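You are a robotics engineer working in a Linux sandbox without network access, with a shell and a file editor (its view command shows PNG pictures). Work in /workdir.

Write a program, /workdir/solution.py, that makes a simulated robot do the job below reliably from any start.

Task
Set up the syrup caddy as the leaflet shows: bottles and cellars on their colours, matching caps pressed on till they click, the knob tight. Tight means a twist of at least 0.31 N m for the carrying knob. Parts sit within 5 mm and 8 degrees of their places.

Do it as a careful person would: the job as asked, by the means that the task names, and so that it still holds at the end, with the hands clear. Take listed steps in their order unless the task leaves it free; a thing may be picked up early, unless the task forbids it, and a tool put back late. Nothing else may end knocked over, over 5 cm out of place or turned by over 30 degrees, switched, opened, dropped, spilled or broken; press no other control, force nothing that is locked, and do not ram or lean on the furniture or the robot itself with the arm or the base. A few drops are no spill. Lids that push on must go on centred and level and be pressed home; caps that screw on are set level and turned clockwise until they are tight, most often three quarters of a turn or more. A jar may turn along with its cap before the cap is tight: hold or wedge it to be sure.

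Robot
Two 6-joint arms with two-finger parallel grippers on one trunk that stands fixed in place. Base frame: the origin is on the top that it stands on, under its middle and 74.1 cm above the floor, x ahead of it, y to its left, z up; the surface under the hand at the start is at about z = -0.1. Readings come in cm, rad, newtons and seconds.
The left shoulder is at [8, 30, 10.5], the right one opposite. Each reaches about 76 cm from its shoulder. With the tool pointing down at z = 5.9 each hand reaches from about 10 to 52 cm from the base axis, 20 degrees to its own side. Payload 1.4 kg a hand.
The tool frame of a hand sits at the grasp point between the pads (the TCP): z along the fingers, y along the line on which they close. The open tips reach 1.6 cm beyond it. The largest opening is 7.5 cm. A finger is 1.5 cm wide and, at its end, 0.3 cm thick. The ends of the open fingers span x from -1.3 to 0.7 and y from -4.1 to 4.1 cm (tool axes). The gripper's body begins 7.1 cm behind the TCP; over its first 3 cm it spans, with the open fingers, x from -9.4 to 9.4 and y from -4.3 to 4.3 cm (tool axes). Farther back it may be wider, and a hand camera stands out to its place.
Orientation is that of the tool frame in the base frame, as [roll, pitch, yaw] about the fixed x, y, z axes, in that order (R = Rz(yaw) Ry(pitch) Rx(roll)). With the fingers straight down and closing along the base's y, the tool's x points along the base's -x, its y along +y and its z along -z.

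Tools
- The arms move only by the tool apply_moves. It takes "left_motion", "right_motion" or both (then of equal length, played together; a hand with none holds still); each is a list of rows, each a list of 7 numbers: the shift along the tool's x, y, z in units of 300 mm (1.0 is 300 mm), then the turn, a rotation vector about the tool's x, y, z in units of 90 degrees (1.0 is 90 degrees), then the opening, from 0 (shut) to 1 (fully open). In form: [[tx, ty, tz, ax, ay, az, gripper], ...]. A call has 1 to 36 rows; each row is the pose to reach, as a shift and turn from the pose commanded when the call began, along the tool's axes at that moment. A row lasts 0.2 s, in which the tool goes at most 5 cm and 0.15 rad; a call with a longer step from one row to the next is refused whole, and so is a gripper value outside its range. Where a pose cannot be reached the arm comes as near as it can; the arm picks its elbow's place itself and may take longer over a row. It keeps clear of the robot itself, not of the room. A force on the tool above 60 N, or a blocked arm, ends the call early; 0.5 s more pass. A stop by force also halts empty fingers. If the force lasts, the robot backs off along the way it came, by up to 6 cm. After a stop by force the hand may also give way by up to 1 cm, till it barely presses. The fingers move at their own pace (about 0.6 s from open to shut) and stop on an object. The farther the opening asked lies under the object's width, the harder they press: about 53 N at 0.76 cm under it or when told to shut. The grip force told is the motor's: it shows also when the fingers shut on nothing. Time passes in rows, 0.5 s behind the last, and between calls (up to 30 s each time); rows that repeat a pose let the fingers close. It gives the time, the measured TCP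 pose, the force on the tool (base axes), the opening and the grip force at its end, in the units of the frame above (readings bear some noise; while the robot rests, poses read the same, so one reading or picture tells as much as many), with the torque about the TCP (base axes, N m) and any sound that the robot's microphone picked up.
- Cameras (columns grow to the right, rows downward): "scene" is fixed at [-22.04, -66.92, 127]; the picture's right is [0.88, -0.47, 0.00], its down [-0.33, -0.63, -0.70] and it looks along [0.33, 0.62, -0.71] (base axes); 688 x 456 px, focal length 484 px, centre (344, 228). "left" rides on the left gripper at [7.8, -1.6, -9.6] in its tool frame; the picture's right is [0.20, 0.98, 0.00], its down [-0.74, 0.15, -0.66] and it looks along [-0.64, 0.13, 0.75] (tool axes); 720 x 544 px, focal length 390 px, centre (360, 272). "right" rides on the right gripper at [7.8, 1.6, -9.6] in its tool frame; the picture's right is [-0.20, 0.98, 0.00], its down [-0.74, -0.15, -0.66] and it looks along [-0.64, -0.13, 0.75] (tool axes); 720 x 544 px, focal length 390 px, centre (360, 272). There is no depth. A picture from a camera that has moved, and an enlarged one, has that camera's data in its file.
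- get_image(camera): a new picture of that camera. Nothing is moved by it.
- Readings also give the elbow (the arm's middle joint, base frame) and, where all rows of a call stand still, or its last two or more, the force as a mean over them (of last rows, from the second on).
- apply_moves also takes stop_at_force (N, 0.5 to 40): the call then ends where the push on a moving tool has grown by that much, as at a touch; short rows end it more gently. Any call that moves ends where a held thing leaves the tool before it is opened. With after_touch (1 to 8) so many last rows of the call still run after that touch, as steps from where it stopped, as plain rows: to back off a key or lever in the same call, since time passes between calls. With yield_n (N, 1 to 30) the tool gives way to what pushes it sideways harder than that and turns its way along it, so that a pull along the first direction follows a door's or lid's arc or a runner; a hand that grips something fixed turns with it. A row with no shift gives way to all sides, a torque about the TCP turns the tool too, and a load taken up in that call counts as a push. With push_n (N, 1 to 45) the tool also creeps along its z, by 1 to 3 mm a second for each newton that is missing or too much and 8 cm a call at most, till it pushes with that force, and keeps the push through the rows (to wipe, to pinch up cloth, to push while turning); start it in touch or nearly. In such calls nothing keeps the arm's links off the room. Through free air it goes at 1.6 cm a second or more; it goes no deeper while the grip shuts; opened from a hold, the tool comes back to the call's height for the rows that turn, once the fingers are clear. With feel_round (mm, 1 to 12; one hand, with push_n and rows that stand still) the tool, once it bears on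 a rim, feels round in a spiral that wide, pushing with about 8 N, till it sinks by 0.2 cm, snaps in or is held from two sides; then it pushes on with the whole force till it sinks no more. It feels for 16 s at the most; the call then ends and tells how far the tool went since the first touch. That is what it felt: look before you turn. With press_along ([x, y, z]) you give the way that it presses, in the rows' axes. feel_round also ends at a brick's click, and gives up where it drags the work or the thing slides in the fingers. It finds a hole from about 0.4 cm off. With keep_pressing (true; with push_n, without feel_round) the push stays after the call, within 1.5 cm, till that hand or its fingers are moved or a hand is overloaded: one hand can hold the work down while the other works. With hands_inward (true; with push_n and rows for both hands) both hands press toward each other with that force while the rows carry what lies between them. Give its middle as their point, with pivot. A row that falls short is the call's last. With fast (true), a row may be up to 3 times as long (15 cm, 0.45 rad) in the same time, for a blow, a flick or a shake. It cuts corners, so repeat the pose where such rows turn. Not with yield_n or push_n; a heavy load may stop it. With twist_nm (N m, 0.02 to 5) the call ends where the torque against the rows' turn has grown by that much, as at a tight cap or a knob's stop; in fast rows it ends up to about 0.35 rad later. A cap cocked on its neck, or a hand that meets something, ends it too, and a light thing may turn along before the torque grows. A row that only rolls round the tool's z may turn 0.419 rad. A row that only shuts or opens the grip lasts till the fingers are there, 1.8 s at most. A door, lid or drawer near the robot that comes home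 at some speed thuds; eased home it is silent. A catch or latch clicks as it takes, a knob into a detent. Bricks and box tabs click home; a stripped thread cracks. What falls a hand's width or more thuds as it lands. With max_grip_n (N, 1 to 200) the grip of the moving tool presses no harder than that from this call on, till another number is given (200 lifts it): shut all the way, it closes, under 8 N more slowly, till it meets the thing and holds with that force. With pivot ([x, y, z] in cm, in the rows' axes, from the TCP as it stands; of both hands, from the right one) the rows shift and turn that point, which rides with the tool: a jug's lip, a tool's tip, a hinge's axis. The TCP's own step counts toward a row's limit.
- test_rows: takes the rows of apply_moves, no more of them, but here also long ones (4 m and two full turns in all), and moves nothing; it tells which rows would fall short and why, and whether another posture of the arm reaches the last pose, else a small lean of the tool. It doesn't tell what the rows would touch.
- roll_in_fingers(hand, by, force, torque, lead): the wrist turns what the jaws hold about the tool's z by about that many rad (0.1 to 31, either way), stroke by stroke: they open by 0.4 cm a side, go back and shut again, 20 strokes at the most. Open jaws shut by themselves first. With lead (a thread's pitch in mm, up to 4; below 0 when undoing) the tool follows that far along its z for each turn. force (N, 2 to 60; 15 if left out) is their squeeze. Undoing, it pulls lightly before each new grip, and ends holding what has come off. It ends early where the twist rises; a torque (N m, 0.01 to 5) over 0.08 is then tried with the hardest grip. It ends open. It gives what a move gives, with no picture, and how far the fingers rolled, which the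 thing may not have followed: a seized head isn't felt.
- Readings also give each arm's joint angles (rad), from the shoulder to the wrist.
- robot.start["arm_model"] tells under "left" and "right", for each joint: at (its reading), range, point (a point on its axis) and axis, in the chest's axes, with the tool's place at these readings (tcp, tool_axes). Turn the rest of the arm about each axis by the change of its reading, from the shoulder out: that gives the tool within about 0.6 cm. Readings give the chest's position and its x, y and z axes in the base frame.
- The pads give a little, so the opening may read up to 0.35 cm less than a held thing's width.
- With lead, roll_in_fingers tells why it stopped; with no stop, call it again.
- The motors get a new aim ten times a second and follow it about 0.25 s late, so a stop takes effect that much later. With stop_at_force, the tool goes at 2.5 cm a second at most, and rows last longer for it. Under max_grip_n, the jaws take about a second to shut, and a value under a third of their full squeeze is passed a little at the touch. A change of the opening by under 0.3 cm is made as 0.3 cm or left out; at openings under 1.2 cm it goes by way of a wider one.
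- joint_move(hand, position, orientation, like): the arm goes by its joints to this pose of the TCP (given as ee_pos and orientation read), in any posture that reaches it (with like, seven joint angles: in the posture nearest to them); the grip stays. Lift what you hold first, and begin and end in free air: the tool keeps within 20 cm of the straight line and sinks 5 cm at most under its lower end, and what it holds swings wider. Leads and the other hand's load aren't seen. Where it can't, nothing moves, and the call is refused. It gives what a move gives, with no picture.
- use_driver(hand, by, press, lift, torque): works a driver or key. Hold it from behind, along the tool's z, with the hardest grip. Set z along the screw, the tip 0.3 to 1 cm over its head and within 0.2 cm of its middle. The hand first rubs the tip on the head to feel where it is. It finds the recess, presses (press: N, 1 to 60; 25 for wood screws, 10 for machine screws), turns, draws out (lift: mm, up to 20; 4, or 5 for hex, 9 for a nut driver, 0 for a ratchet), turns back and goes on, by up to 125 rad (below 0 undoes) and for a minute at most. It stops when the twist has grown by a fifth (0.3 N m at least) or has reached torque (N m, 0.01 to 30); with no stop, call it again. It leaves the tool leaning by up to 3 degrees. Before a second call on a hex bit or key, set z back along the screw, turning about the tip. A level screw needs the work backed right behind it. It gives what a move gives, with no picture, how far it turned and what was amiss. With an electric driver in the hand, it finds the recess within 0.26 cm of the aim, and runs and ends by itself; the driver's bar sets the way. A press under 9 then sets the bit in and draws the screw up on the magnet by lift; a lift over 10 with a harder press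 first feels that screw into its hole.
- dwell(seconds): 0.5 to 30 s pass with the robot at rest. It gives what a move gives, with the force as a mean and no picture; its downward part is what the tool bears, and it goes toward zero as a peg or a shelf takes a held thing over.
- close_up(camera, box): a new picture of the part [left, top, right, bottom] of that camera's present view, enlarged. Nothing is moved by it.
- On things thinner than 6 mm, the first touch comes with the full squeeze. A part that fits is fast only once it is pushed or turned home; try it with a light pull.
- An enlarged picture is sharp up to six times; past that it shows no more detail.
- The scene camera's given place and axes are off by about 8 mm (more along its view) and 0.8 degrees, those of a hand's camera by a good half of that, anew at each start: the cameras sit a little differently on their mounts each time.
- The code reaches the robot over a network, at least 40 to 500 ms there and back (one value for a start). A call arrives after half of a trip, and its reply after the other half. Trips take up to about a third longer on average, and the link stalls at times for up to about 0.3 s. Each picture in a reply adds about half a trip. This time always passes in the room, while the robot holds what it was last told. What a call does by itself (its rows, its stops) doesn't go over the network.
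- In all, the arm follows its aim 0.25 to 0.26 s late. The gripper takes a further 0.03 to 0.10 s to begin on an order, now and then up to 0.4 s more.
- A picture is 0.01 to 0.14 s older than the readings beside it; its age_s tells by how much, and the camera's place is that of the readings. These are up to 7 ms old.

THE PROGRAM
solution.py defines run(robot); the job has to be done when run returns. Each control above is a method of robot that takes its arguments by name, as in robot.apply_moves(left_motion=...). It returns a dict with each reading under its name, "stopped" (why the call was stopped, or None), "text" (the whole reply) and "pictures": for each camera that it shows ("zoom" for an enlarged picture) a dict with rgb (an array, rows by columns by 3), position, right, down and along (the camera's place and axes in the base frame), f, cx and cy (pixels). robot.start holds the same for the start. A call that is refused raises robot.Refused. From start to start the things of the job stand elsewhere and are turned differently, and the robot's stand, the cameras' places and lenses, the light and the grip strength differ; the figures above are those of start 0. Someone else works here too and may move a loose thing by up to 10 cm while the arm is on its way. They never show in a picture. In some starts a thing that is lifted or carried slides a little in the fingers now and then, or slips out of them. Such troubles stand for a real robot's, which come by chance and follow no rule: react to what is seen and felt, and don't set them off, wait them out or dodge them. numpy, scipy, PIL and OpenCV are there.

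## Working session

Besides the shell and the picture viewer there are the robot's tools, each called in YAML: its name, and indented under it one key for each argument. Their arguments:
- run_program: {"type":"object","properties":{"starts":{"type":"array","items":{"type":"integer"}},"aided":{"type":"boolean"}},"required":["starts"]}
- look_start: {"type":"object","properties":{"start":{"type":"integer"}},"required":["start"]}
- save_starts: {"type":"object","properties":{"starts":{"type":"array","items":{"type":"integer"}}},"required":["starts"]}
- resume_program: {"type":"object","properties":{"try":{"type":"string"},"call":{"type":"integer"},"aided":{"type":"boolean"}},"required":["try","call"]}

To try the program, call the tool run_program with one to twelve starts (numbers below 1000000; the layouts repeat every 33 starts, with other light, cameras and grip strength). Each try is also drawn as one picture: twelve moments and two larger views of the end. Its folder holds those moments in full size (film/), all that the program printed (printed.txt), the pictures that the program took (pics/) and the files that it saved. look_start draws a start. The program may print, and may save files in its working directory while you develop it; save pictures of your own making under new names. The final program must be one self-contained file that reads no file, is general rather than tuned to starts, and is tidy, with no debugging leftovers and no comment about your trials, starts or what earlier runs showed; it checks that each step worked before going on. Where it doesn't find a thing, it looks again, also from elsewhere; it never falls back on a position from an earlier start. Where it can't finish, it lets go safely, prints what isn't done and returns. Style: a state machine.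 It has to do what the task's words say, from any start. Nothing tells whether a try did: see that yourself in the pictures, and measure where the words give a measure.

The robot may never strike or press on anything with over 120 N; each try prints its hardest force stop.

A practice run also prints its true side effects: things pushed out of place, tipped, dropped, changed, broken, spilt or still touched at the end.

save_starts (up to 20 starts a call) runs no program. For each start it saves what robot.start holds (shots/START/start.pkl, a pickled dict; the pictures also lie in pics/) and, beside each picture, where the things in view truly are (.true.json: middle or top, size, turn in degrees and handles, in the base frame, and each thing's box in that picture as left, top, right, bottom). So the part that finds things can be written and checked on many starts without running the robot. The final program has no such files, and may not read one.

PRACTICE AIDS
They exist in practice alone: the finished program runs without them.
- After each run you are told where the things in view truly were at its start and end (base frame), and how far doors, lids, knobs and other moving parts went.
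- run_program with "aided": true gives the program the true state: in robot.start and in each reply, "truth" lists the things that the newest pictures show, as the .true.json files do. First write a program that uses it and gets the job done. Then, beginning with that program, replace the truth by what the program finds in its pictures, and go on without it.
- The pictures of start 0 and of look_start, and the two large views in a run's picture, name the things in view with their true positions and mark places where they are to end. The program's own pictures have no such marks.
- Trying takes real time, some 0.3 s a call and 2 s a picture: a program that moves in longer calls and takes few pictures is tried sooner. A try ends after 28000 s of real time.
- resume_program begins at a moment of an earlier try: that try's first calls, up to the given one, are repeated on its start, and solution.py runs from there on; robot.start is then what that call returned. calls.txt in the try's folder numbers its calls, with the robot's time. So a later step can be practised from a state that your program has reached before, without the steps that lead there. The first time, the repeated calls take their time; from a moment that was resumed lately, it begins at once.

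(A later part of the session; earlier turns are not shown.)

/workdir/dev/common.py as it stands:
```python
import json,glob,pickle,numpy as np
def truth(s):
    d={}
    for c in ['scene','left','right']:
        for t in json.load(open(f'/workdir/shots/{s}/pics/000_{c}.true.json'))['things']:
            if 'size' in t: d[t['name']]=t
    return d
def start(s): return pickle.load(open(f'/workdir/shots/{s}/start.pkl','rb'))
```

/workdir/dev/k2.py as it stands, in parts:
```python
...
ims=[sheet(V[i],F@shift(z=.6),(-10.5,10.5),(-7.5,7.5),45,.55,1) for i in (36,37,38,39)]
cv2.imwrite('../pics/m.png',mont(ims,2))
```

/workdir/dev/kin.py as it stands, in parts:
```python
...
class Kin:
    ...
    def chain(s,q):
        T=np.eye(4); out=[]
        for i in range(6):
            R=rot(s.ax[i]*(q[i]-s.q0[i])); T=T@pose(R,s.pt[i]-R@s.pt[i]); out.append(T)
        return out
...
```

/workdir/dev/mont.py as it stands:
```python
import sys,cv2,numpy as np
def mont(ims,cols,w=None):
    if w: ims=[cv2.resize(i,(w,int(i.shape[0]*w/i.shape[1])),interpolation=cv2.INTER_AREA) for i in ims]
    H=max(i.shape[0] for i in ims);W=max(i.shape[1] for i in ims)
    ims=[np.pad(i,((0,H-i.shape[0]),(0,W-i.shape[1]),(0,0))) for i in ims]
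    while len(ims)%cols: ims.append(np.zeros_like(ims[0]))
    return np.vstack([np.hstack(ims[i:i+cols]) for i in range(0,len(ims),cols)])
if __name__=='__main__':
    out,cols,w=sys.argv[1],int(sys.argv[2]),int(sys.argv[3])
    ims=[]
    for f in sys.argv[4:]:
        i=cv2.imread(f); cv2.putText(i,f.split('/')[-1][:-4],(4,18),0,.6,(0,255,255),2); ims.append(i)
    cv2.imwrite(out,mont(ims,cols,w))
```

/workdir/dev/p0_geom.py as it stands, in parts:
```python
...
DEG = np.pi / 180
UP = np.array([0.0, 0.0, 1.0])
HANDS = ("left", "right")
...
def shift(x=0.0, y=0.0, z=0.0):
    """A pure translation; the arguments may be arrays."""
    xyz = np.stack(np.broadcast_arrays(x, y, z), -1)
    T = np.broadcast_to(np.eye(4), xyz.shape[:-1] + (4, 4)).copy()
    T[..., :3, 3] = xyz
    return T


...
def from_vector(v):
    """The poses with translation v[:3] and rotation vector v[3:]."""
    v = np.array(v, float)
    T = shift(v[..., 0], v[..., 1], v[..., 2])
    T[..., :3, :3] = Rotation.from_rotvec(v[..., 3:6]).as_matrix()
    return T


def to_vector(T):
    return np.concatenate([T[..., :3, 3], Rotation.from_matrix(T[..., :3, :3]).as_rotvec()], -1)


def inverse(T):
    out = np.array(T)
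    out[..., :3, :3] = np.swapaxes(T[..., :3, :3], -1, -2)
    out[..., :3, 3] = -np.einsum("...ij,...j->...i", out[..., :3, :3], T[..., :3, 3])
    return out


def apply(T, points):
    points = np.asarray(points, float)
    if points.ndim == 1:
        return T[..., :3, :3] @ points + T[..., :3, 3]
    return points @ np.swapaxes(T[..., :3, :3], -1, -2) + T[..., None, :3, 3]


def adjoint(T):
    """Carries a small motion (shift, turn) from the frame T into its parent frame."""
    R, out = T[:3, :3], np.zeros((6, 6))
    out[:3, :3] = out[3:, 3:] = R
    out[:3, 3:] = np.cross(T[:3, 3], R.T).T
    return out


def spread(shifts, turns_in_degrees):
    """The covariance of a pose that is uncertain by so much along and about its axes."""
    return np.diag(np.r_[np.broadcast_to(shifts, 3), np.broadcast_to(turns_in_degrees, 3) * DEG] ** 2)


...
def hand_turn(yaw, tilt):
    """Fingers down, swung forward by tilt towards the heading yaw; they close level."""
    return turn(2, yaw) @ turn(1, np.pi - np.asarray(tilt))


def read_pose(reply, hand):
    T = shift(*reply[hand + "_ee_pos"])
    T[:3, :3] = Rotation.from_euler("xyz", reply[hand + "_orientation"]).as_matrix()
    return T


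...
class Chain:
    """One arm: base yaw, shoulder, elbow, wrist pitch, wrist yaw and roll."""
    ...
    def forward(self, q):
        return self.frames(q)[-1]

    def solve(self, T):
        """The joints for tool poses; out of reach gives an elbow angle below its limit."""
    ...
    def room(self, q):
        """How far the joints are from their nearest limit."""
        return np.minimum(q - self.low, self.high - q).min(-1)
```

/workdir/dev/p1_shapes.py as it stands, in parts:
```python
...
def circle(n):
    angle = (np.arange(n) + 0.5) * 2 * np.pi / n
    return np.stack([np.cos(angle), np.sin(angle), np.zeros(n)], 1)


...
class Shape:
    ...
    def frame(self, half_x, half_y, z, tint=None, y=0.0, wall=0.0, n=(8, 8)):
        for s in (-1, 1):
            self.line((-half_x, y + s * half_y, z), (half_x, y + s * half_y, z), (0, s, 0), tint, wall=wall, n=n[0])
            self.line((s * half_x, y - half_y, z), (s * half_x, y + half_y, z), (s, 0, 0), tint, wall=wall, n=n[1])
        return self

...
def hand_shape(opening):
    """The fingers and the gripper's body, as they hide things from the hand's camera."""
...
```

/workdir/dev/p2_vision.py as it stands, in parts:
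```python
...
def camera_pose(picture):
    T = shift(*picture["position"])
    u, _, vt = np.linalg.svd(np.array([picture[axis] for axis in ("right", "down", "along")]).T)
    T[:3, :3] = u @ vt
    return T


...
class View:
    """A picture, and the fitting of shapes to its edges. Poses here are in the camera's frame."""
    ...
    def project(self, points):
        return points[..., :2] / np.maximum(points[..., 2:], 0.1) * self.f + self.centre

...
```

View /workdir/pics/m.png

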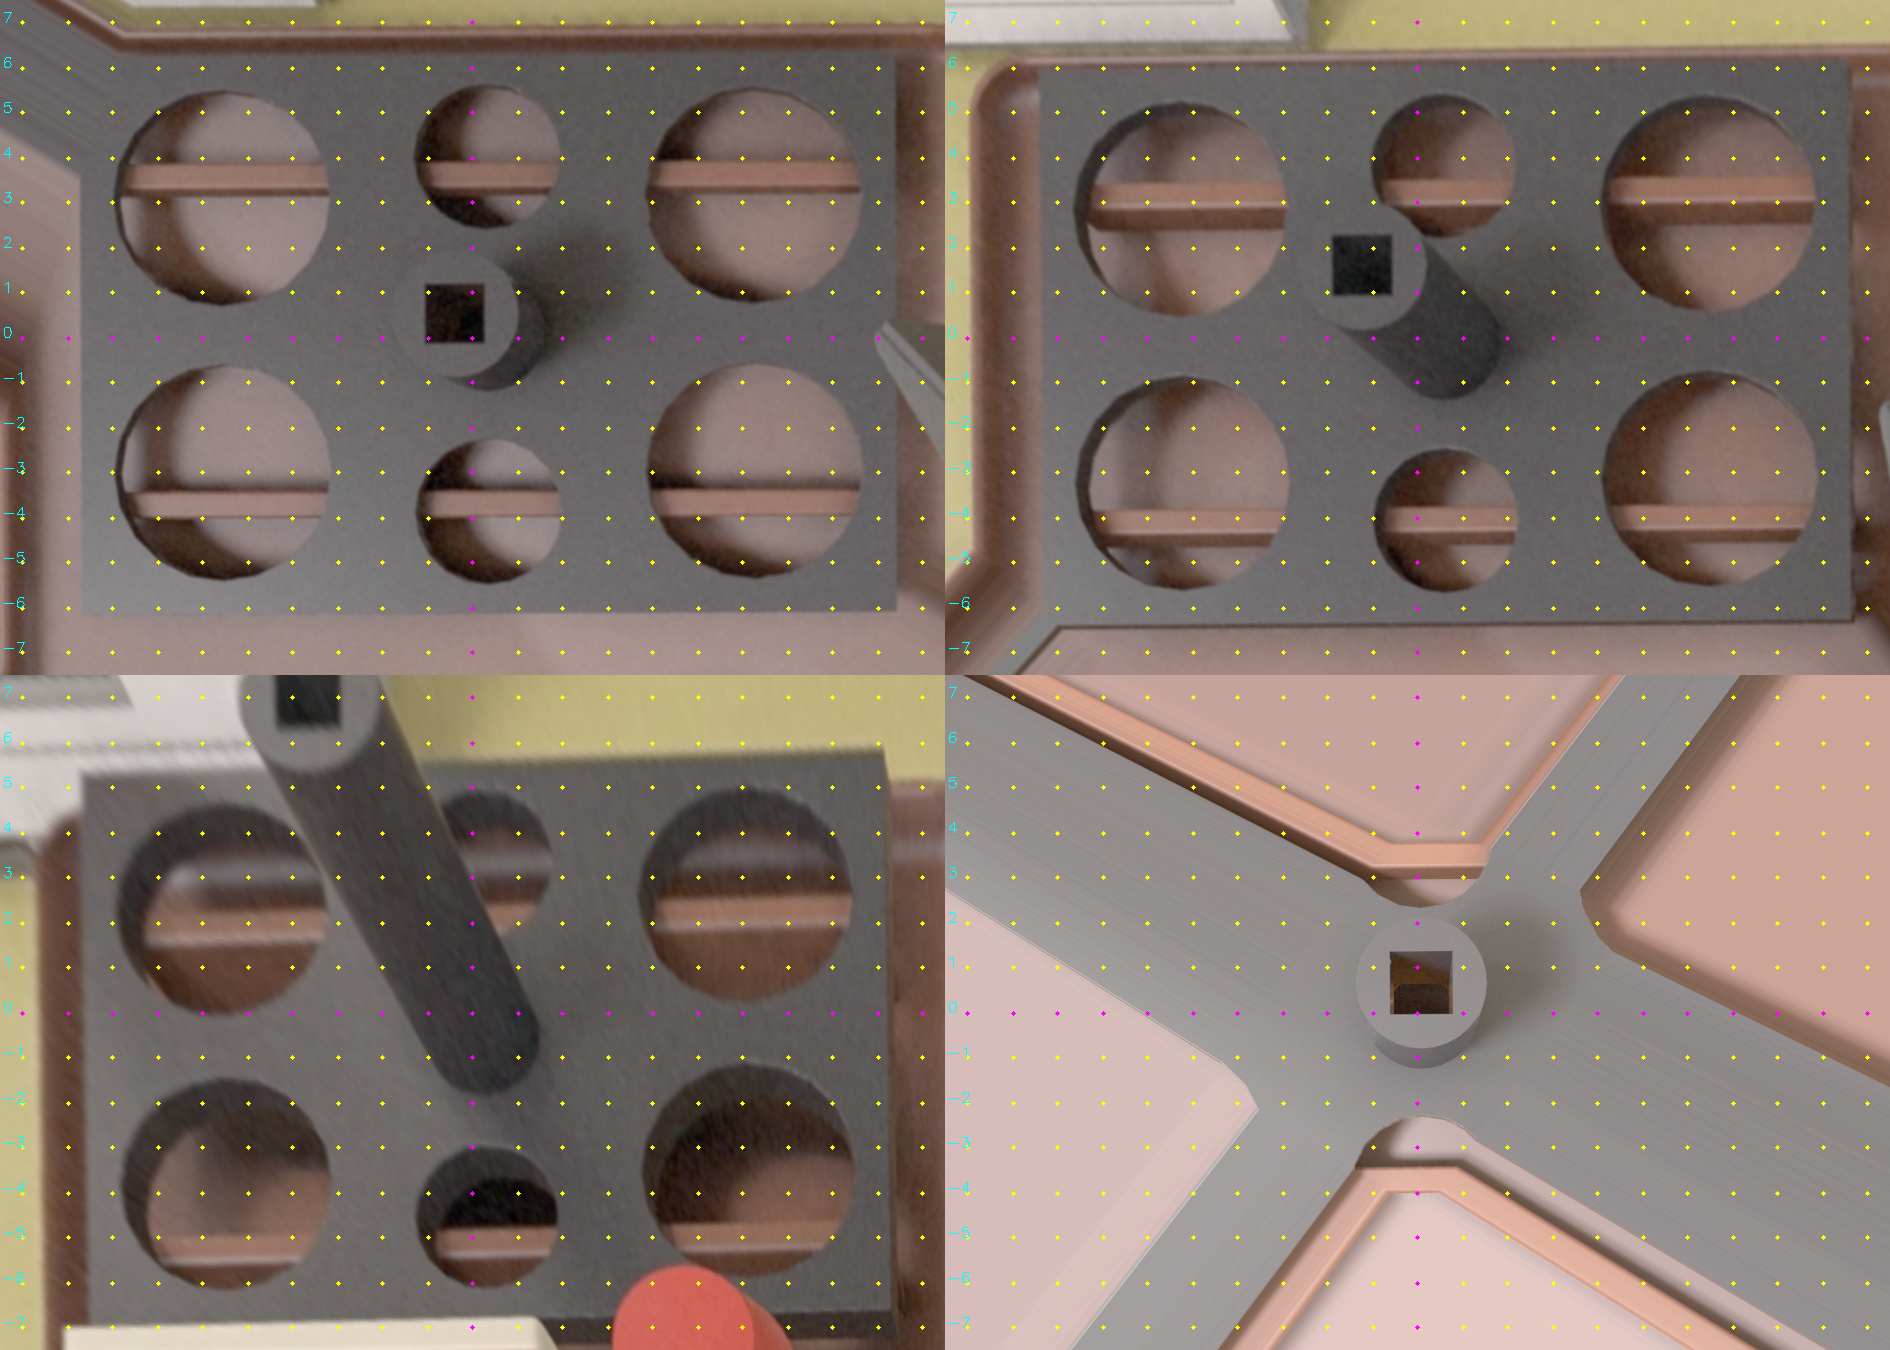

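```bash
cd /workdir/dev && cat > probe4.py <<'E'
import pickle
def run(robot):
    np.set_printoptions(precision=2,suppress=True,linewidth=200)
    st=robot.start; C={h:Chain(st,h) for h in HANDS}; cmd={h:read_pose(st,h) for h in HANDS}; log=[]; pics=[]; op={h:1 for h in HANDS}
    def path(h,G,s=3):
        q0,q1=C[h].solve(cmd[h]),C[h].solve(G); n=1
        assert C[h].room(q1)>0,q1
        while True:
            Ts=C[h].forward(np.linspace(q0,q1,n+1)); D=np.array([to_vector(d) for d in inverse(Ts[:-1])@Ts[1:]])
            if np.linalg.norm(D[:,:3],axis=1).max()<s and np.linalg.norm(D[:,3:],axis=1).max()<.145: return Ts[1:]
            n+=1
    def play(h,Ts,**kw):
        rows=[[*map(float,to_vector(inverse(cmd[h])@T)/np.r_[[30]*3,[np.pi/2]*3]),op[h]] for T in Ts]
        r=robot.apply_moves(**{h+'_motion':rows},**kw); cmd[h]=Ts[-1]
        return r
    def show(tag,r,full=False):
        M=read_pose(r,h); lag=C[h].solve(cmd[h])-C[h].solve(M); log.append((tag,cmd[h],{k:v for k,v in r.items() if k!='pictures'}))
        print(tag,'t',r['t'],'pos',M[:3,3],'read-cmd',M[:3,3]-cmd[h][:3,3],'lag',lag/DEG,'F',r[h+'_force'],r[h+'_ft_torque'],r['stopped'])
        if full: print('   ',[l for l in r['text'].split('\n') if not l.startswith(('left','right','chest','t:'))])
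    def pic(h,r):
        g=robot.get_image(camera=h)['pictures'][h]; pics.append((h,r[h+'_gripper_width'],dict(g,rgb=cv2.imencode('.png',g['rgb'])[1])))
    for h,P in(('left',(22,6)),('right',(22,2))):
        s=1 if h=='left' else -1; home=shift(30,30*s,22)@hand_turn(0,.4)
        play(h,path(h,home)); yaw=np.arctan2(P[1]-30*s,P[0]-6)
        play(h,path(h,shift(*P,22)@hand_turn(yaw,.4)))
        r=play(h,path(h,shift(*P,6)@hand_turn(yaw,0))); pic(h,r)
        for o in(.7,.4,.15,0):
            op[h]=o; r=play(h,[cmd[h]]*3); pic(h,r)
        if h=='right':
          for tilt in(0,.45):
            G=shift(*P,0)@hand_turn(yaw,tilt); play(h,path(h,shift(z=5)@G))
            for z in(3,2,1.5,1,.5,0,-.5,-1,-2):
                r=play(h,path(h,shift(z=z)@G,.5)); show(f'tilt{tilt} z{z}',r)
                if r[h+'_force'][2]>25: break
            show('up',play(h,path(h,shift(z=3)@G,1)))
            r=play(h,path(h,shift(z=-1)@G,.3),stop_at_force=8); show('stop8',r,1); cmd[h]=read_pose(r,h)
            d=(G[:3,:3].T@-UP).tolist()
            for n in(10,30):
                try: r=play(h,[cmd[h]]*12,push_n=n,press_along=d)
                except robot.Refused as e: print('refused',e); r=play(h,[cmd[h]]*12,push_n=n)
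                show(f'push{n}',r,1)
            show('stand',play(h,[cmd[h]]*3)); 
            show('up',play(h,path(h,shift(z=4)@cmd[h],1)))
            G2=shift(z=5)@G; r=robot.joint_move(hand=h,position=G2[:3,3].tolist(),orientation=Rotation.from_matrix(G2[:3,:3]).as_euler('xyz').tolist()); cmd[h]=G2; show('joint_move',r)
        play(h,path(h,shift(*P,22)@hand_turn(yaw,.4))); play(h,path(h,home))
    pickle.dump(dict(log=log,pics=pics),open('probe.pkl','wb'))
E
cat p0_geom.py probe4.py > ../solution.py
```

```text
(no output)
```

run_program:
  starts: [8]

```text
start 8: the program ran to its end; ended at 99 s after 62 calls; force stops 1, the hardest at 60 N; side effects: none; picture: runs/008_start8/film.png
truly, at the start (base frame, cm): syrup caddy base middle [37.8, 9.6, 6.9], turned 20.0 degrees; maple syrup bottle middle [44.0, 26.9, 4.9], turned -82.0 degrees; cherry syrup bottle middle [42.0, 40.8, 4.9], turned -82.0 degrees; blueberry syrup bottle middle [44.6, 34.3, 4.9], turned 95.0 degrees; apple syrup bottle middle [36.3, 36.4, 4.9], turned -82.0 degrees; small salt cellar middle [23.6, 35.1, 3.8], turned -82.0 degrees; small pepper cellar middle [24.8, 27.2, 3.8], turned -82.0 degrees; guide plate middle [47.9, -15.0, 2.6], turned -82.0 degrees; short spacer middle [37.9, -15.6, 1.4], turned 48.0 degrees; long spacer middle [29.3, -13.1, 3.1], turned -95.0 degrees; hotcake sign middle [31.4, -21.9, 3.8], turned -82.0 degrees; yellow pour cap middle [30.1, 39.0, 1.7], turned -82.0 degrees; red pour cap middle [26.2, 22.1, 1.7], turned 107.0 degrees; blue pour cap middle [31.1, 32.1, 1.7], turned -82.0 degrees; green pour cap middle [32.8, 26.0, 1.7], turned 18.0 degrees; carrying knob middle [37.7, -23.0, 2.0], turned -82.0 degrees
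truly, at the end (base frame, cm): syrup caddy base middle [32.6, 10.8, 6.9], turned 15.0 degrees; maple syrup bottle middle [44.0, 26.9, 4.9], turned -82.0 degrees; blueberry syrup bottle middle [44.6, 34.3, 4.9], turned 95.0 degrees; apple syrup bottle middle [36.3, 36.4, 4.9], turned -82.0 degrees; small salt cellar middle [23.6, 35.1, 3.8], turned -82.0 degrees; small pepper cellar middle [24.8, 27.2, 3.8], turned -82.0 degrees; guide plate middle [47.9, -15.0, 2.6], turned -82.0 degrees; short spacer middle [37.9, -15.6, 1.4], turned 48.0 degrees; long spacer middle [29.3, -13.1, 3.1], turned -95.0 degrees; hotcake sign middle [31.4, -21.9, 3.8], turned -82.0 degrees; yellow pour cap middle [30.1, 39.0, 1.7], turned -82.0 degrees; red pour cap middle [26.2, 22.1, 1.7], turned 107.0 degrees; blue pour cap middle [31.1, 32.1, 1.7], turned -82.0 degrees; green pour cap middle [32.8, 26.0, 1.7], turned 18.0 degrees; carrying knob middle [37.7, -23.0, 2.0], turned -82.0 degrees; grey drying tray middle [34.1, 32.6, 0.2], turned -82.0 degrees
.04] None
tilt0.45 z1 t 72.3 pos [21.99  2.14  3.1 ] read-cmd [-0.01  0.14  2.1 ] lag [-0.15  2.4   2.19 -3.79 -0.11 -0.16] F [-2.4, -5.4, 14.8] [-0.11, 0.03, 0.0] None
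tilt0.45 z0.5 t 73.3 pos [21.99  2.13  3.07] read-cmd [-0.01  0.13  2.57] lag [-0.14  3.1   2.49 -4.56 -0.11 -0.15] F [-3.5, -5.8, 18.3] [-0.13, 0.0, -0.05] None
tilt0.45 z0 t 74.3 pos [21.99  2.14  3.04] read-cmd [-0.01  0.14  3.04] lag [-0.1   3.83  2.74 -5.25  0.03 -0.02] F [-4.2, -6.4, 21.0] [-0.23, -0.04, -0.04] None
tilt0.45 z-0.5 t 75.5 pos [22.54  3.51  3.09] read-cmd [0.54 1.51 3.59] lag [-0.3   4.1   2.53 -1.53 -0.05 -0.14] F [-2.5, -5.4, 17.0] [-0.15, 0.02, 0.0] None
tilt0.45 z-1 t 76.7 pos [22.61  3.48  3.05] read-cmd [0.61 1.48 4.05] lag [-0.21  4.75  2.91 -2.44 -0.1  -0.11] F [-4.1, -6.4, 22.2] [-0.16, 0.01, -0.01] None
tilt0.45 z-2 t 78.0 pos [23.47  5.2   3.04] read-cmd [1.47 3.2  5.04] lag [-0.17  5.08  3.09  1.74 -0.03 -0.07] F [-3.4, -6.9, 20.6] [-0.09, 0.01, -0.05] None
up t 80.0 pos [21.84  1.75  2.53] read-cmd [-0.16 -0.25 -0.47] lag [-0.   -0.33 -0.58  0.23  0.13  0.07] F [0.0, 0.9, -1.5] [0.03, -0.01, -0.01] None
stop8 t 82.5 pos [21.99  2.12  2.03] read-cmd [-0.01  0.12  3.03] lag [-0.08  3.24  3.82 -6.95  0.03 -0.  ] F [-0.2, 0.5, 3.0] [-0.03, 0.05, 0.04] stopped in row 8 (right hand): the force on the tool changed by as much as was asked; the commanded pose now lies on the row's line, as far along as the tool got
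    ['stops so far: 1, the hardest at 60 N', "stopped in row 8 (right hand): the force on the tool changed by as much as was asked; the commanded pose now lies on the row's line, as far along as the tool got"]
push10 t 85.7 pos [21.96  2.14  1.98] read-cmd [-0.03  0.02 -0.05] lag [-0.06 -0.06 -0.06  0.11 -0.03 -0.06] F [-1.5, -3.5, 11.0] [-0.04, 0.04, 0.0] None
    ['stops so far: 1, the hardest at 60 N']
push30 t 88.8 pos [21.9   2.01  1.48] read-cmd [-0.09 -0.11 -0.55] lag [-0.04  0.38 -2.12  2.66 -0.01 -0.14] F [-5.9, -10.5, 29.8] [-0.2, 0.13, 0.02] None
    ['stops so far: 1, the hardest at 60 N']
stand t 90.2 pos [21.9   2.01  1.48] read-cmd [-0.09 -0.11 -0.55] lag [-0.04  0.38 -2.12  2.66 -0.01 -0.14] F [-5.8, -9.3, 29.7] [-0.24, 0.1, -0.03] None
up t 92.1 pos [21.98  2.07  2.02] read-cmd [-0.01 -0.05 -4.01] lag [ 0.04 -2.62 -6.94 10.25  0.02 -0.07] F [-1.1, -3.1, 4.3] [-0.06, 0.02, -0.04] None
joint_move t 93.1 pos [21.97  1.88  4.6 ] read-cmd [-0.03 -0.12 -0.4 ] lag [ 0.09 -0.35 -0.45  0.4   0.12  0.05] F [-0.2, 0.1, -0.7] [0.07, 0.0, -0.01] None
```

```bash
cd /workdir && head -c 3300 runs/008_start8/printed.txt; cat runs/008_start8/calls.txt | cut -c1-150 | sed -n 28,62p; cd dev; cat > k3.py <<'E'
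from p2_vision import *
import pickle
from mont import mont
from common import *
d=pickle.load(open('../runs/008_start8/probe.pkl','rb')); st=start(8); ims=[]
for h,w,p in d['pics']:
    v=View(dict(p,rgb=cv2.imdecode(p['rgb'],1))); M=inverse(inverse(read_pose(st,h))@camera_pose(st['pictures'][h]))
    im=(255*(v.rgb[:,:,::-1]/255)**.6).astype('u1').copy()
    for so in hand_shape(w).solids[1::2]:
        for uv in v.project(apply(M,so.corners)): cv2.circle(im,tuple(uv.astype(int)),3,(0,0,255),-1)
    cv2.putText(im,f'{h} {w}',(5,20),0,.7,(0,0,255),2); ims.append(im)
cv2.imwrite('../pics/m.png',mont([ims[i] for i in(0,2,4,5,7,9)],3))
E
python3 k3.py
```

```text
tilt0 z3 t 39.3 pos [22.45  2.88  6.28] read-cmd [0.45 0.88 3.28] lag [-0.07  4.04  2.12 -1.18 -0.22 -0.1 ] F [-1.3, -2.9, -1.2] [0.03, -0.04, -0.01] None
tilt0 z2 t 40.7 pos [22.43  3.06  5.39] read-cmd [0.43 1.06 3.39] lag [-0.22  3.97  2.48 -1.47 -0.22 -0.14] F [-0.5, 0.4, -0.5] [-0.02, 0.01, 0.02] None
tilt0 z1.5 t 42.0 pos [22.41  2.98  4.9 ] read-cmd [0.41 0.98 3.4 ] lag [-0.2   4.28  2.05 -1.35 -0.22 -0.11] F [0.2, 0.3, 0.4] [-0.02, 0.01, -0.01] None
tilt0 z1 t 43.0 pos [22.44  3.05  4.37] read-cmd [0.44 1.05 3.37] lag [-0.2   4.1   2.24 -1.47 -0.22 -0.12] F [0.0, -1.3, 0.7] [-0.03, -0.02, -0.01] None
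tilt0 z0.5 t 44.2 pos [22.5   3.14  3.93] read-cmd [0.5  1.14 3.43] lag [-0.18  4.12  2.37 -1.51 -0.22 -0.1 ] F [1.0, -0.2, 0.2] [0.02, -0.01, -0.01] None
tilt0 z0 t 45.4 pos [22.53  3.16  3.37] read-cmd [0.53 1.16 3.37] lag [-0.15  4.14  2.21 -1.36 -0.22 -0.18] F [0.5, 0.5, 0.8] [-0.04, -0.02, 0.02] None
tilt0 z-0.5 t 46.4 pos [22.57  3.16  2.89] read-cmd [0.57 1.16 3.39] lag [-0.1   4.06  2.36 -1.61 -0.22 -0.13] F [-0.7, -0.7, 4.0] [-0.03, 0.0, -0.02] None
tilt0 z-1 t 47.6 pos [22.56  3.16  2.89] read-cmd [0.56 1.16 3.89] lag [-0.11  4.75  2.52 -2.17 -0.22 -0.14] F [0.5, 1.5, 4.7] [-0.06, 0.03, -0.02] None
tilt0 z-2 t 49.0 pos [22.52  3.21  2.82] read-cmd [0.52 1.21 4.82] lag [-0.19  5.4   3.72 -4.13 -0.23 -0.22] F [0.2, 1.5, 10.0] [-0.07, 0.07, -0.02] None
up t 51.0 pos [22.3  2.8  5.8] read-cmd [0.3 0.8 2.8] lag [-0.27  3.41  1.87 -1.1  -0.33 -0.13] F [-0.3, -0.4, 0.0] [0.01, 0.03, 0.01] None
stop8 t 54.6 pos [22.56  3.32  2.88] read-cmd [0.56 1.32 3.88] lag [-0.22  4.38  3.06 -2.4  -0.22 -0.14] F [1.2, 1.1, 5.5] [-0.04, 0.06, 0.04] None
    ['stops so far: 1, the hardest at 60 N']
push10 t 57.8 pos [22.55  3.34  2.84] read-cmd [-0.01  0.02 -0.04] lag [-0.03 -0.05 -0.01  0.07 -0.   -0.03] F [0.2, 2.1, 11.2] [-0.07, 0.05, -0.02] None
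    ['stops so far: 1, the hardest at 60 N']
push30 t 61.0 pos [22.53  3.33  2.62] read-cmd [-0.03  0.01 -0.26] lag [-0.04  0.67 -1.56  1.75 -0.02 -0.15] F [-0.5, -0.8, 27.5] [-0.26, 0.08, -0.01] None
    ['stops so far: 1, the hardest at 60 N']
stand t 62.4 pos [22.53  3.33  2.62] read-cmd [-0.03  0.01 -0.26] lag [-0.04  0.67 -1.56  1.75 -0.02 -0.15] F [-0.6, -1.7, 27.5] [-0.25, 0.17, 0.0] None
up t 64.2 pos [22.5   3.34  2.84] read-cmd [-0.06  0.02 -4.04] lag [-0.09 -1.19 -7.5   9.15 -0.   -0.04] F [0.1, -2.6, 7.1] [-0.07, 0.05, 0.02] None
joint_move t 65.3 pos [21.96  1.96  5.43] read-cmd [-0.04 -0.04  0.43] lag [-0.13  1.3  -0.82  0.55 -0.21  0.01] F [-1.4, -2.0, -0.6] [0.03, 0.01, -0.01] None
tilt0.45 z3 t 68.7 pos [22.02  2.18  3.25] read-cmd [0.02 0.18 0.25] lag [-0.1   0.04  0.5  -0.32 -0.02 -0.11] F [0.3, 0.8, -0.4] [-0.03, -0.03, -0.02] None
tilt0.45 z2 t 70.1 pos [22.    2.14  3.17] read-cmd [0.   0.14 1.17] lag [-0.13  1.38  1.07 -1.7  -0.11 -0.15] F [-0.9, -2.6, 7.4] [-0.06, -0.02, -0.01] None
tilt0.45 z1.5 t 71.3 pos [22.01  2.13  3.14] read-cmd [0.01 0.13 1.64] lag [-0.11  1.91  1.61 -2.72 -0.1  -0.12] F [-1.9, -3.0, 10.0] [-0.06, -0.01, -0.04] None
tilt0.45 z1 t 72.3 pos [21.99  2.14  3.1 ] read-cmd [-0.01  0.14  2.1 ] lag [-0.15  2.4   2.19 -3.79 -0.11 -0.16] F [-2.4, -5.4, 14.8] [-0.11, 0.03, 0.0] None
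tilt0.45 z0.5 t 73.3 pos [21.99  2.13  3.07] read-cmd [-0.01  0.13  2.57] lag [-0.14 28 39.3 s apply_moves
29 40.7 s apply_moves
30 42.0 s apply_moves
31 43.0 s apply_moves
32 44.2 s apply_moves
33 45.4 s apply_moves
34 46.4 s apply_moves
35 47.6 s apply_moves
36 49.0 s apply_moves
37 51.0 s apply_moves
38 54.6 s apply_moves
39 57.8 s apply_moves
40 61.0 s apply_moves
41 62.4 s apply_moves
42 64.2 s apply_moves
43 65.3 s joint_move
44 66.9 s apply_moves
45 68.7 s apply_moves
46 70.1 s apply_moves
47 71.3 s apply_moves
48 72.3 s apply_moves
49 73.3 s apply_moves
50 74.3 s apply_moves
51 75.5 s apply_moves
52 76.7 s apply_moves
53 78.0 s apply_moves
54 80.0 s apply_moves
55 82.5 s apply_moves
56 85.7 s apply_moves
57 88.8 s apply_moves
58 90.2 s apply_moves
59 92.1 s apply_moves
60 93.1 s joint_move
61 95.1 s apply_moves
62 98.7 s apply_moves
```

View /workdir/pics/m.png

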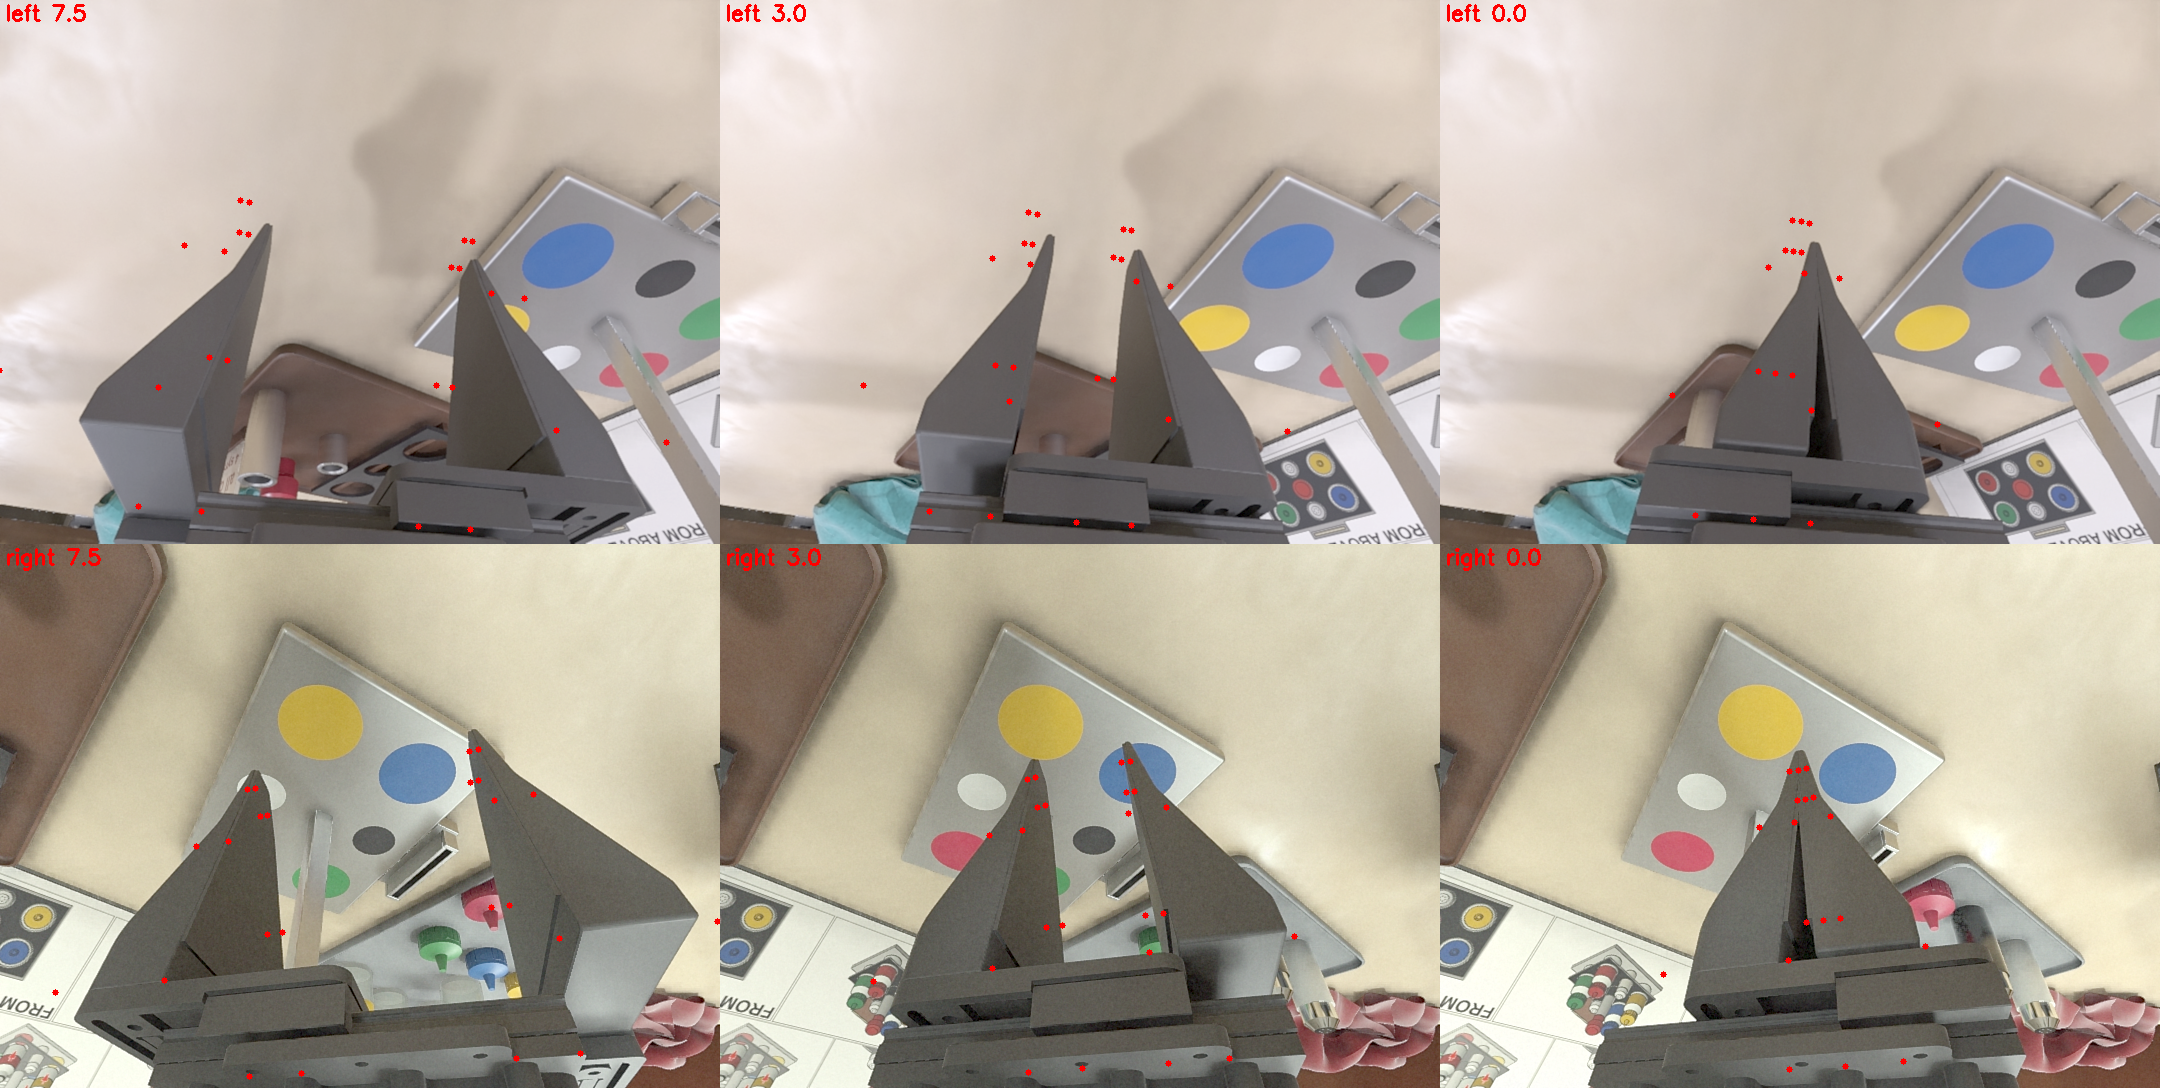

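```bash
cd /workdir && cat runs/008_start8/calls.txt | cut -c1-200 | head -30; ls runs/008_start8 runs/008_start8/film
```

```text
1 1.9 s apply_moves
2 4.7 s apply_moves
3 6.7 s apply_moves
4 7.0 s get_image
5 8.7 s apply_moves
6 9.0 s get_image
7 10.7 s apply_moves
8 11.0 s get_image
9 12.9 s apply_moves
10 13.2 s get_image
11 14.9 s apply_moves
12 15.2 s get_image
13 17.4 s apply_moves
14 20.2 s apply_moves
15 22.1 s apply_moves
16 25.8 s apply_moves
17 27.9 s apply_moves
18 28.1 s get_image
19 29.9 s apply_moves
20 30.2 s get_image
21 32.0 s apply_moves
22 32.3 s get_image
23 34.0 s apply_moves
24 34.3 s get_image
25 36.1 s apply_moves
26 36.3 s get_image
27 37.5 s apply_moves
28 39.3 s apply_moves
29 40.7 s apply_moves
30 42.0 s apply_moves
runs/008_start8:
calls.txt
film
film.png
pics
printed.txt
probe.pkl
solution.py

runs/008_start8/film:
00_0s.png
01_13s.png
02_20s.png
03_32s.png
04_38s.png
05_49s.png
06_55s.png
07_67s.png
08_72s.png
09_86s.png
10_92s.png
11_99s.png
```

View /workdir/runs/008_start8/film.png

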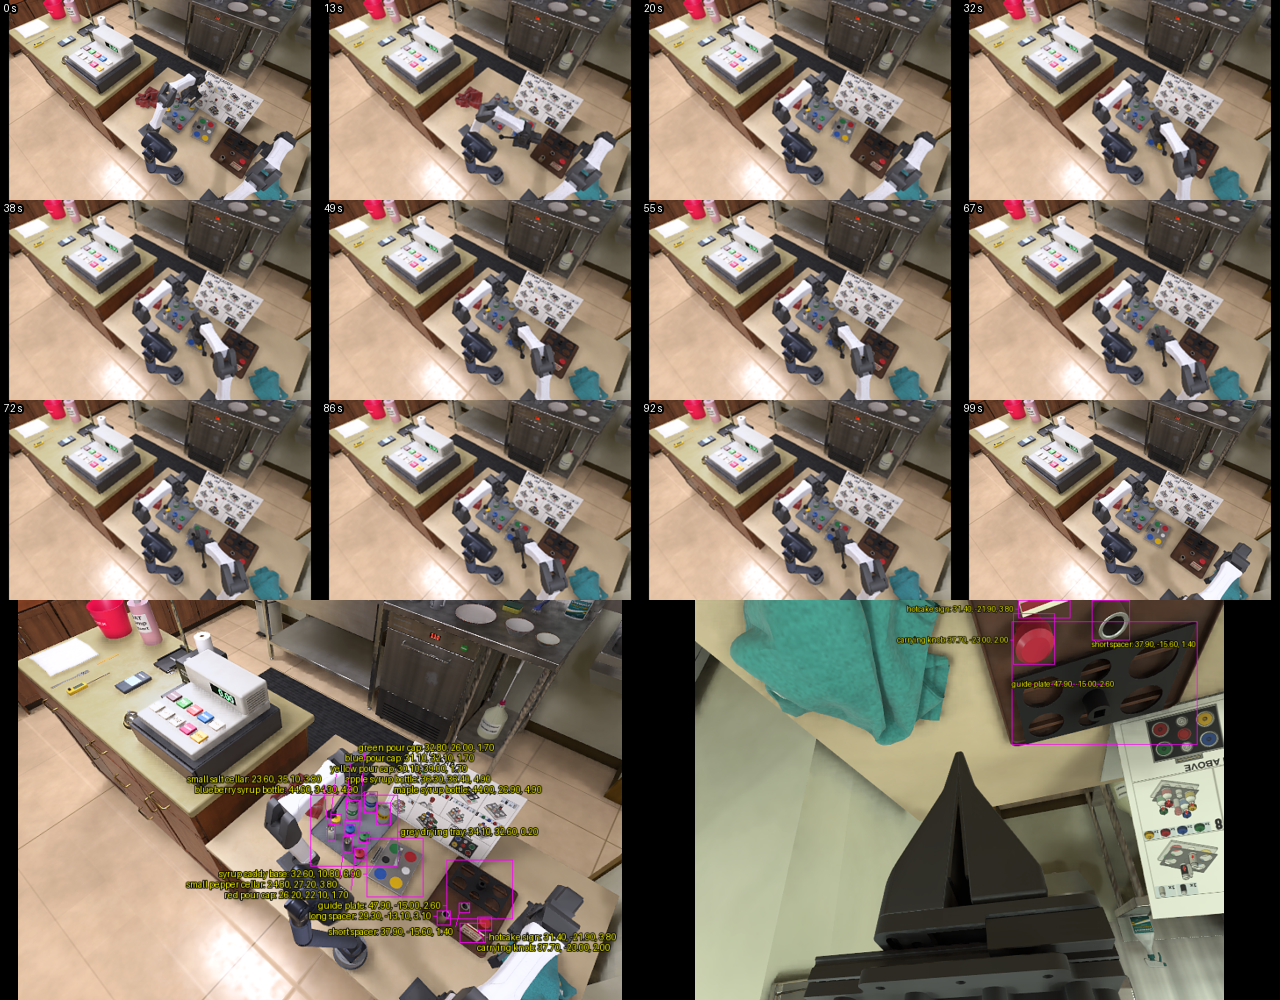

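```bash
cd /workdir/dev && cat > p3_calib.py <<'E'
from p2_vision import *  # DEV


# ------------------------------------------------------------- calibration

class ArmModel:
    """Where an arm's tool and camera truly are for given motor readings; z = 0 is the table top."""

    # Joint offsets, camera mount, arm base, sag per N m and play: what to expect, and how surely.
    USUAL = np.r_[np.zeros(12), 0, 0, 0.5, 0, 0, 0, np.r_[0.05, 0.12, 0.2, 0.9, -0.08, 0, 0, 0, -0.04, -0.03] * DEG]
    DOUBT = np.r_[np.r_[0.6, 0.5, 1.2, 2.5, 1.5, 3.0] * DEG, [0.6] * 3, [0.5 * DEG] * 3, [1.0] * 3, [0.7 * DEG] * 3,
                  np.r_[0.04, 0.1, 0.25, 0.6, [0.05] * 6] * DEG]

    def __init__(self, start, hand):
        self.chain = Chain(start, hand)
        self.mount = inverse(read_pose(start, hand)) @ camera_pose(start["pictures"][hand])
        self.errors = self.USUAL.copy()

    def load(self, q):
        """The torques (N m) that the arm's own weight puts on its joints."""
        frames = self.chain.frames(q)
        at = [frame[..., :3, 3] for frame in frames]
        centres = [(at[k] + at[k + 1]) / 2 for k in range(3)] + [at[3], apply(frames[4], (-3.6, 0, -9))]
        torque = np.zeros(np.shape(q))
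        for k, axis in enumerate((1, 1, 1, 0)):
            for mass, centre in zip((1.5, 1.0, 0.47, 0.4, 0.6)[k:], centres[k:]):
                torque[..., k + 1] += (np.cross(centre - at[k], -0.0981 * mass * UP) * frames[k][..., :3, axis]).sum(-1)
        return torque

    def bend(self, q, lag, errors):
        """How far the joints truly are from their readings."""
        sag = np.zeros(errors.shape[:-1] + (6,))
        sag[..., 1:5] = errors[..., 18:22]
        return errors[..., :6] + sag * self.load(q) + errors[..., 22:28] * np.tanh(lag / 0.002)

    def base(self, errors):
        return shift(*self.chain.foot) @ from_vector(errors[..., 12:18]) @ shift(*-self.chain.foot)

    def frames(self, q, lag=0.0):
        base = self.base(self.errors)
        return [base @ frame for frame in self.chain.frames(q + self.bend(q, lag, self.errors))]

    def tool(self, q, lag=0.0):
        return self.frames(q, lag)[-1]

    def eye(self):
        """The camera in the tool frame."""
        return self.mount @ from_vector(self.errors[6:12])

    def joints_for(self, T):
        """The readings at which the tool is truly at T."""
        true = self.chain.solve(inverse(self.base(self.errors)) @ T)
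        return true - self.bend(true - self.errors[:6], 0.0, self.errors)

    def room(self, q):
        return np.minimum(self.chain.room(q), self.chain.room(q + self.errors[:6]))

    def cameras(self, q, lag):
        """The camera's poses at these readings, and how they move with each of the errors."""
        errors = self.errors + np.vstack([np.zeros(28), 1e-5 * np.eye(28)])
        q, lag = q[:, None], lag[:, None]
        poses = (self.base(errors) @ self.chain.forward(q + self.bend(q, lag, errors))
                 @ self.mount @ from_vector(errors[:, 6:12]))
        step = (inverse(poses[:, :1]) @ poses[:, 1:] - np.eye(4)) / 1e-5
        return poses[:, 0], step[..., (0, 1, 2, 2, 0, 1), (3, 3, 3, 1, 2, 0)].swapaxes(1, 2)


class Landmark:
    """The place of a thing for as long as it rests."""

    def __init__(self, pose, covariance):
        self.pose, self.expected, self.sureness = pose, pose, np.linalg.inv(covariance)


class Calibration:
    """Adjusts both arms' errors and the landmarks to all that the hand cameras have seen."""

    VIEW_NOISE = spread(0.04, 0.08)
    SHAPE_NOISE = spread(0.015, 0.1)

    def __init__(self, start):
        self.models = {hand: ArmModel(start, hand) for hand in HANDS}
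        self.views = {hand: [] for hand in HANDS}

    def add(self, hand, q, lag, fits):
        """fits maps landmarks to their fits in one picture."""
        sightings = []
        for landmark, fit in fits.items():
            slope = fit.rows[:, :6]
            root = np.linalg.cholesky(np.eye(6) + slope @ self.SHAPE_NOISE @ slope.T)
            sightings.append([landmark, inverse(fit.pose), np.linalg.solve(root, fit.rows), 1.0])
        if sightings:
            self.views[hand].append((q, lag, sightings))
            for k in range(4):
                self.adjust(robust=k > 1)

    def adjust(self, robust):
        marks = list(dict.fromkeys(s[0] for views in self.views.values() for view in views for s in view[2]))
        column = {mark: np.arange(6) + 56 + 6 * k for k, mark in enumerate(marks)}
        size = 56 + 6 * len(marks)
        normal, gradient = np.zeros((size, size)), np.zeros(size)
        for mark, cols in column.items():
            normal[np.ix_(cols, cols)] = mark.sureness
            gradient[cols] = mark.sureness @ to_vector(inverse(mark.expected) @ mark.pose)
        for k, (hand, model) in enumerate(self.models.items()):
            own = np.arange(28) + 28 * k
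            normal[own, own] = model.DOUBT ** -2
            gradient[own] = (model.errors - model.USUAL) / model.DOUBT ** 2
            if not self.views[hand]:
                continue
            q, lag, sightings = zip(*self.views[hand])
            for camera, motion, seen in zip(*model.cameras(np.array(q), np.array(lag)), sightings):
                by_camera, by_marks, miss = self.linearise(camera, seen, robust)
                root = np.linalg.cholesky(np.eye(len(miss)) + by_camera @ self.VIEW_NOISE @ by_camera.T)
                system = np.linalg.solve(root, np.c_[by_camera @ motion, by_marks, miss])
                cols = np.concatenate([own] + [column[s[0]] for s in seen])
                normal[np.ix_(cols, cols)] += system[:, :-1].T @ system[:, :-1]
                gradient[cols] += system[:, :-1].T @ system[:, -1]
        change = -np.linalg.solve(normal, gradient)
        for k, model in enumerate(self.models.values()):
            model.errors = model.errors + change[28 * k:28 * k + 28]
        for mark, cols in column.items():
            mark.pose = mark.pose @ from_vector(change[cols])

    def linearise(self, camera, sightings, robust):
        count = 6 * len(sightings)
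        by_camera, by_marks, miss = np.zeros((count, 6)), np.zeros((count, count)), np.zeros(count)
        for k, sighting in enumerate(sightings):
            mark, unfit, rows, _ = sighting
            pose = inverse(camera) @ mark.pose
            off = rows[:, :6] @ to_vector(unfit @ pose) + rows[:, 6]
            slope = -rows[:, :6] @ adjoint(inverse(pose))
            if robust:
                misfit = off @ np.linalg.solve(np.eye(6) + slope @ self.VIEW_NOISE @ slope.T, off)
                sighting[3] = (1 + misfit / 15) ** -0.5
            part = slice(6 * k, 6 * k + 6)
            by_camera[part], by_marks[part, part], miss[part] = (sighting[3] * x for x in (slope, rows[:, :6], off))
        return by_camera, by_marks, miss
E
cat > k4.py <<'E'
import pickle,cv2,numpy as np
d=pickle.load(open('../runs/008_start8/probe.pkl','rb')); out=[]
for i in (0,3,5,8):
    h,w,p=d['pics'][i]; im=cv2.imdecode(p['rgb'],1)[:,:,::-1]; im=(255*(im/255)**.5).astype('u1')[170:544,40:720]
    im=cv2.resize(im,None,fx=1.5,fy=1.5,interpolation=cv2.INTER_CUBIC)
    for x in range(50,720,50): cv2.putText(im,str(x),(int((x-40)*1.5)-12,12),0,.4,(0,0,255),1)
    for y in range(200,544,50):
        cv2.putText(im,str(y),(0,int((y-170)*1.5)+4),0,.4,(0,0,255),1)
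        for x in range(50,720,50): cv2.circle(im,(int((x-40)*1.5),int((y-170)*1.5)),1,(0,0,255),-1)
    out.append(im); print(h,w,p['f'])
cv2.imwrite('../pics/m.png',np.vstack([np.hstack(out[:2]),np.hstack(out[2:])]))
E
python3 k4.py
```

```text
left 7.5 389.6
left 1.1 389.6
right 7.5 389.6
right 1.1 389.6
```

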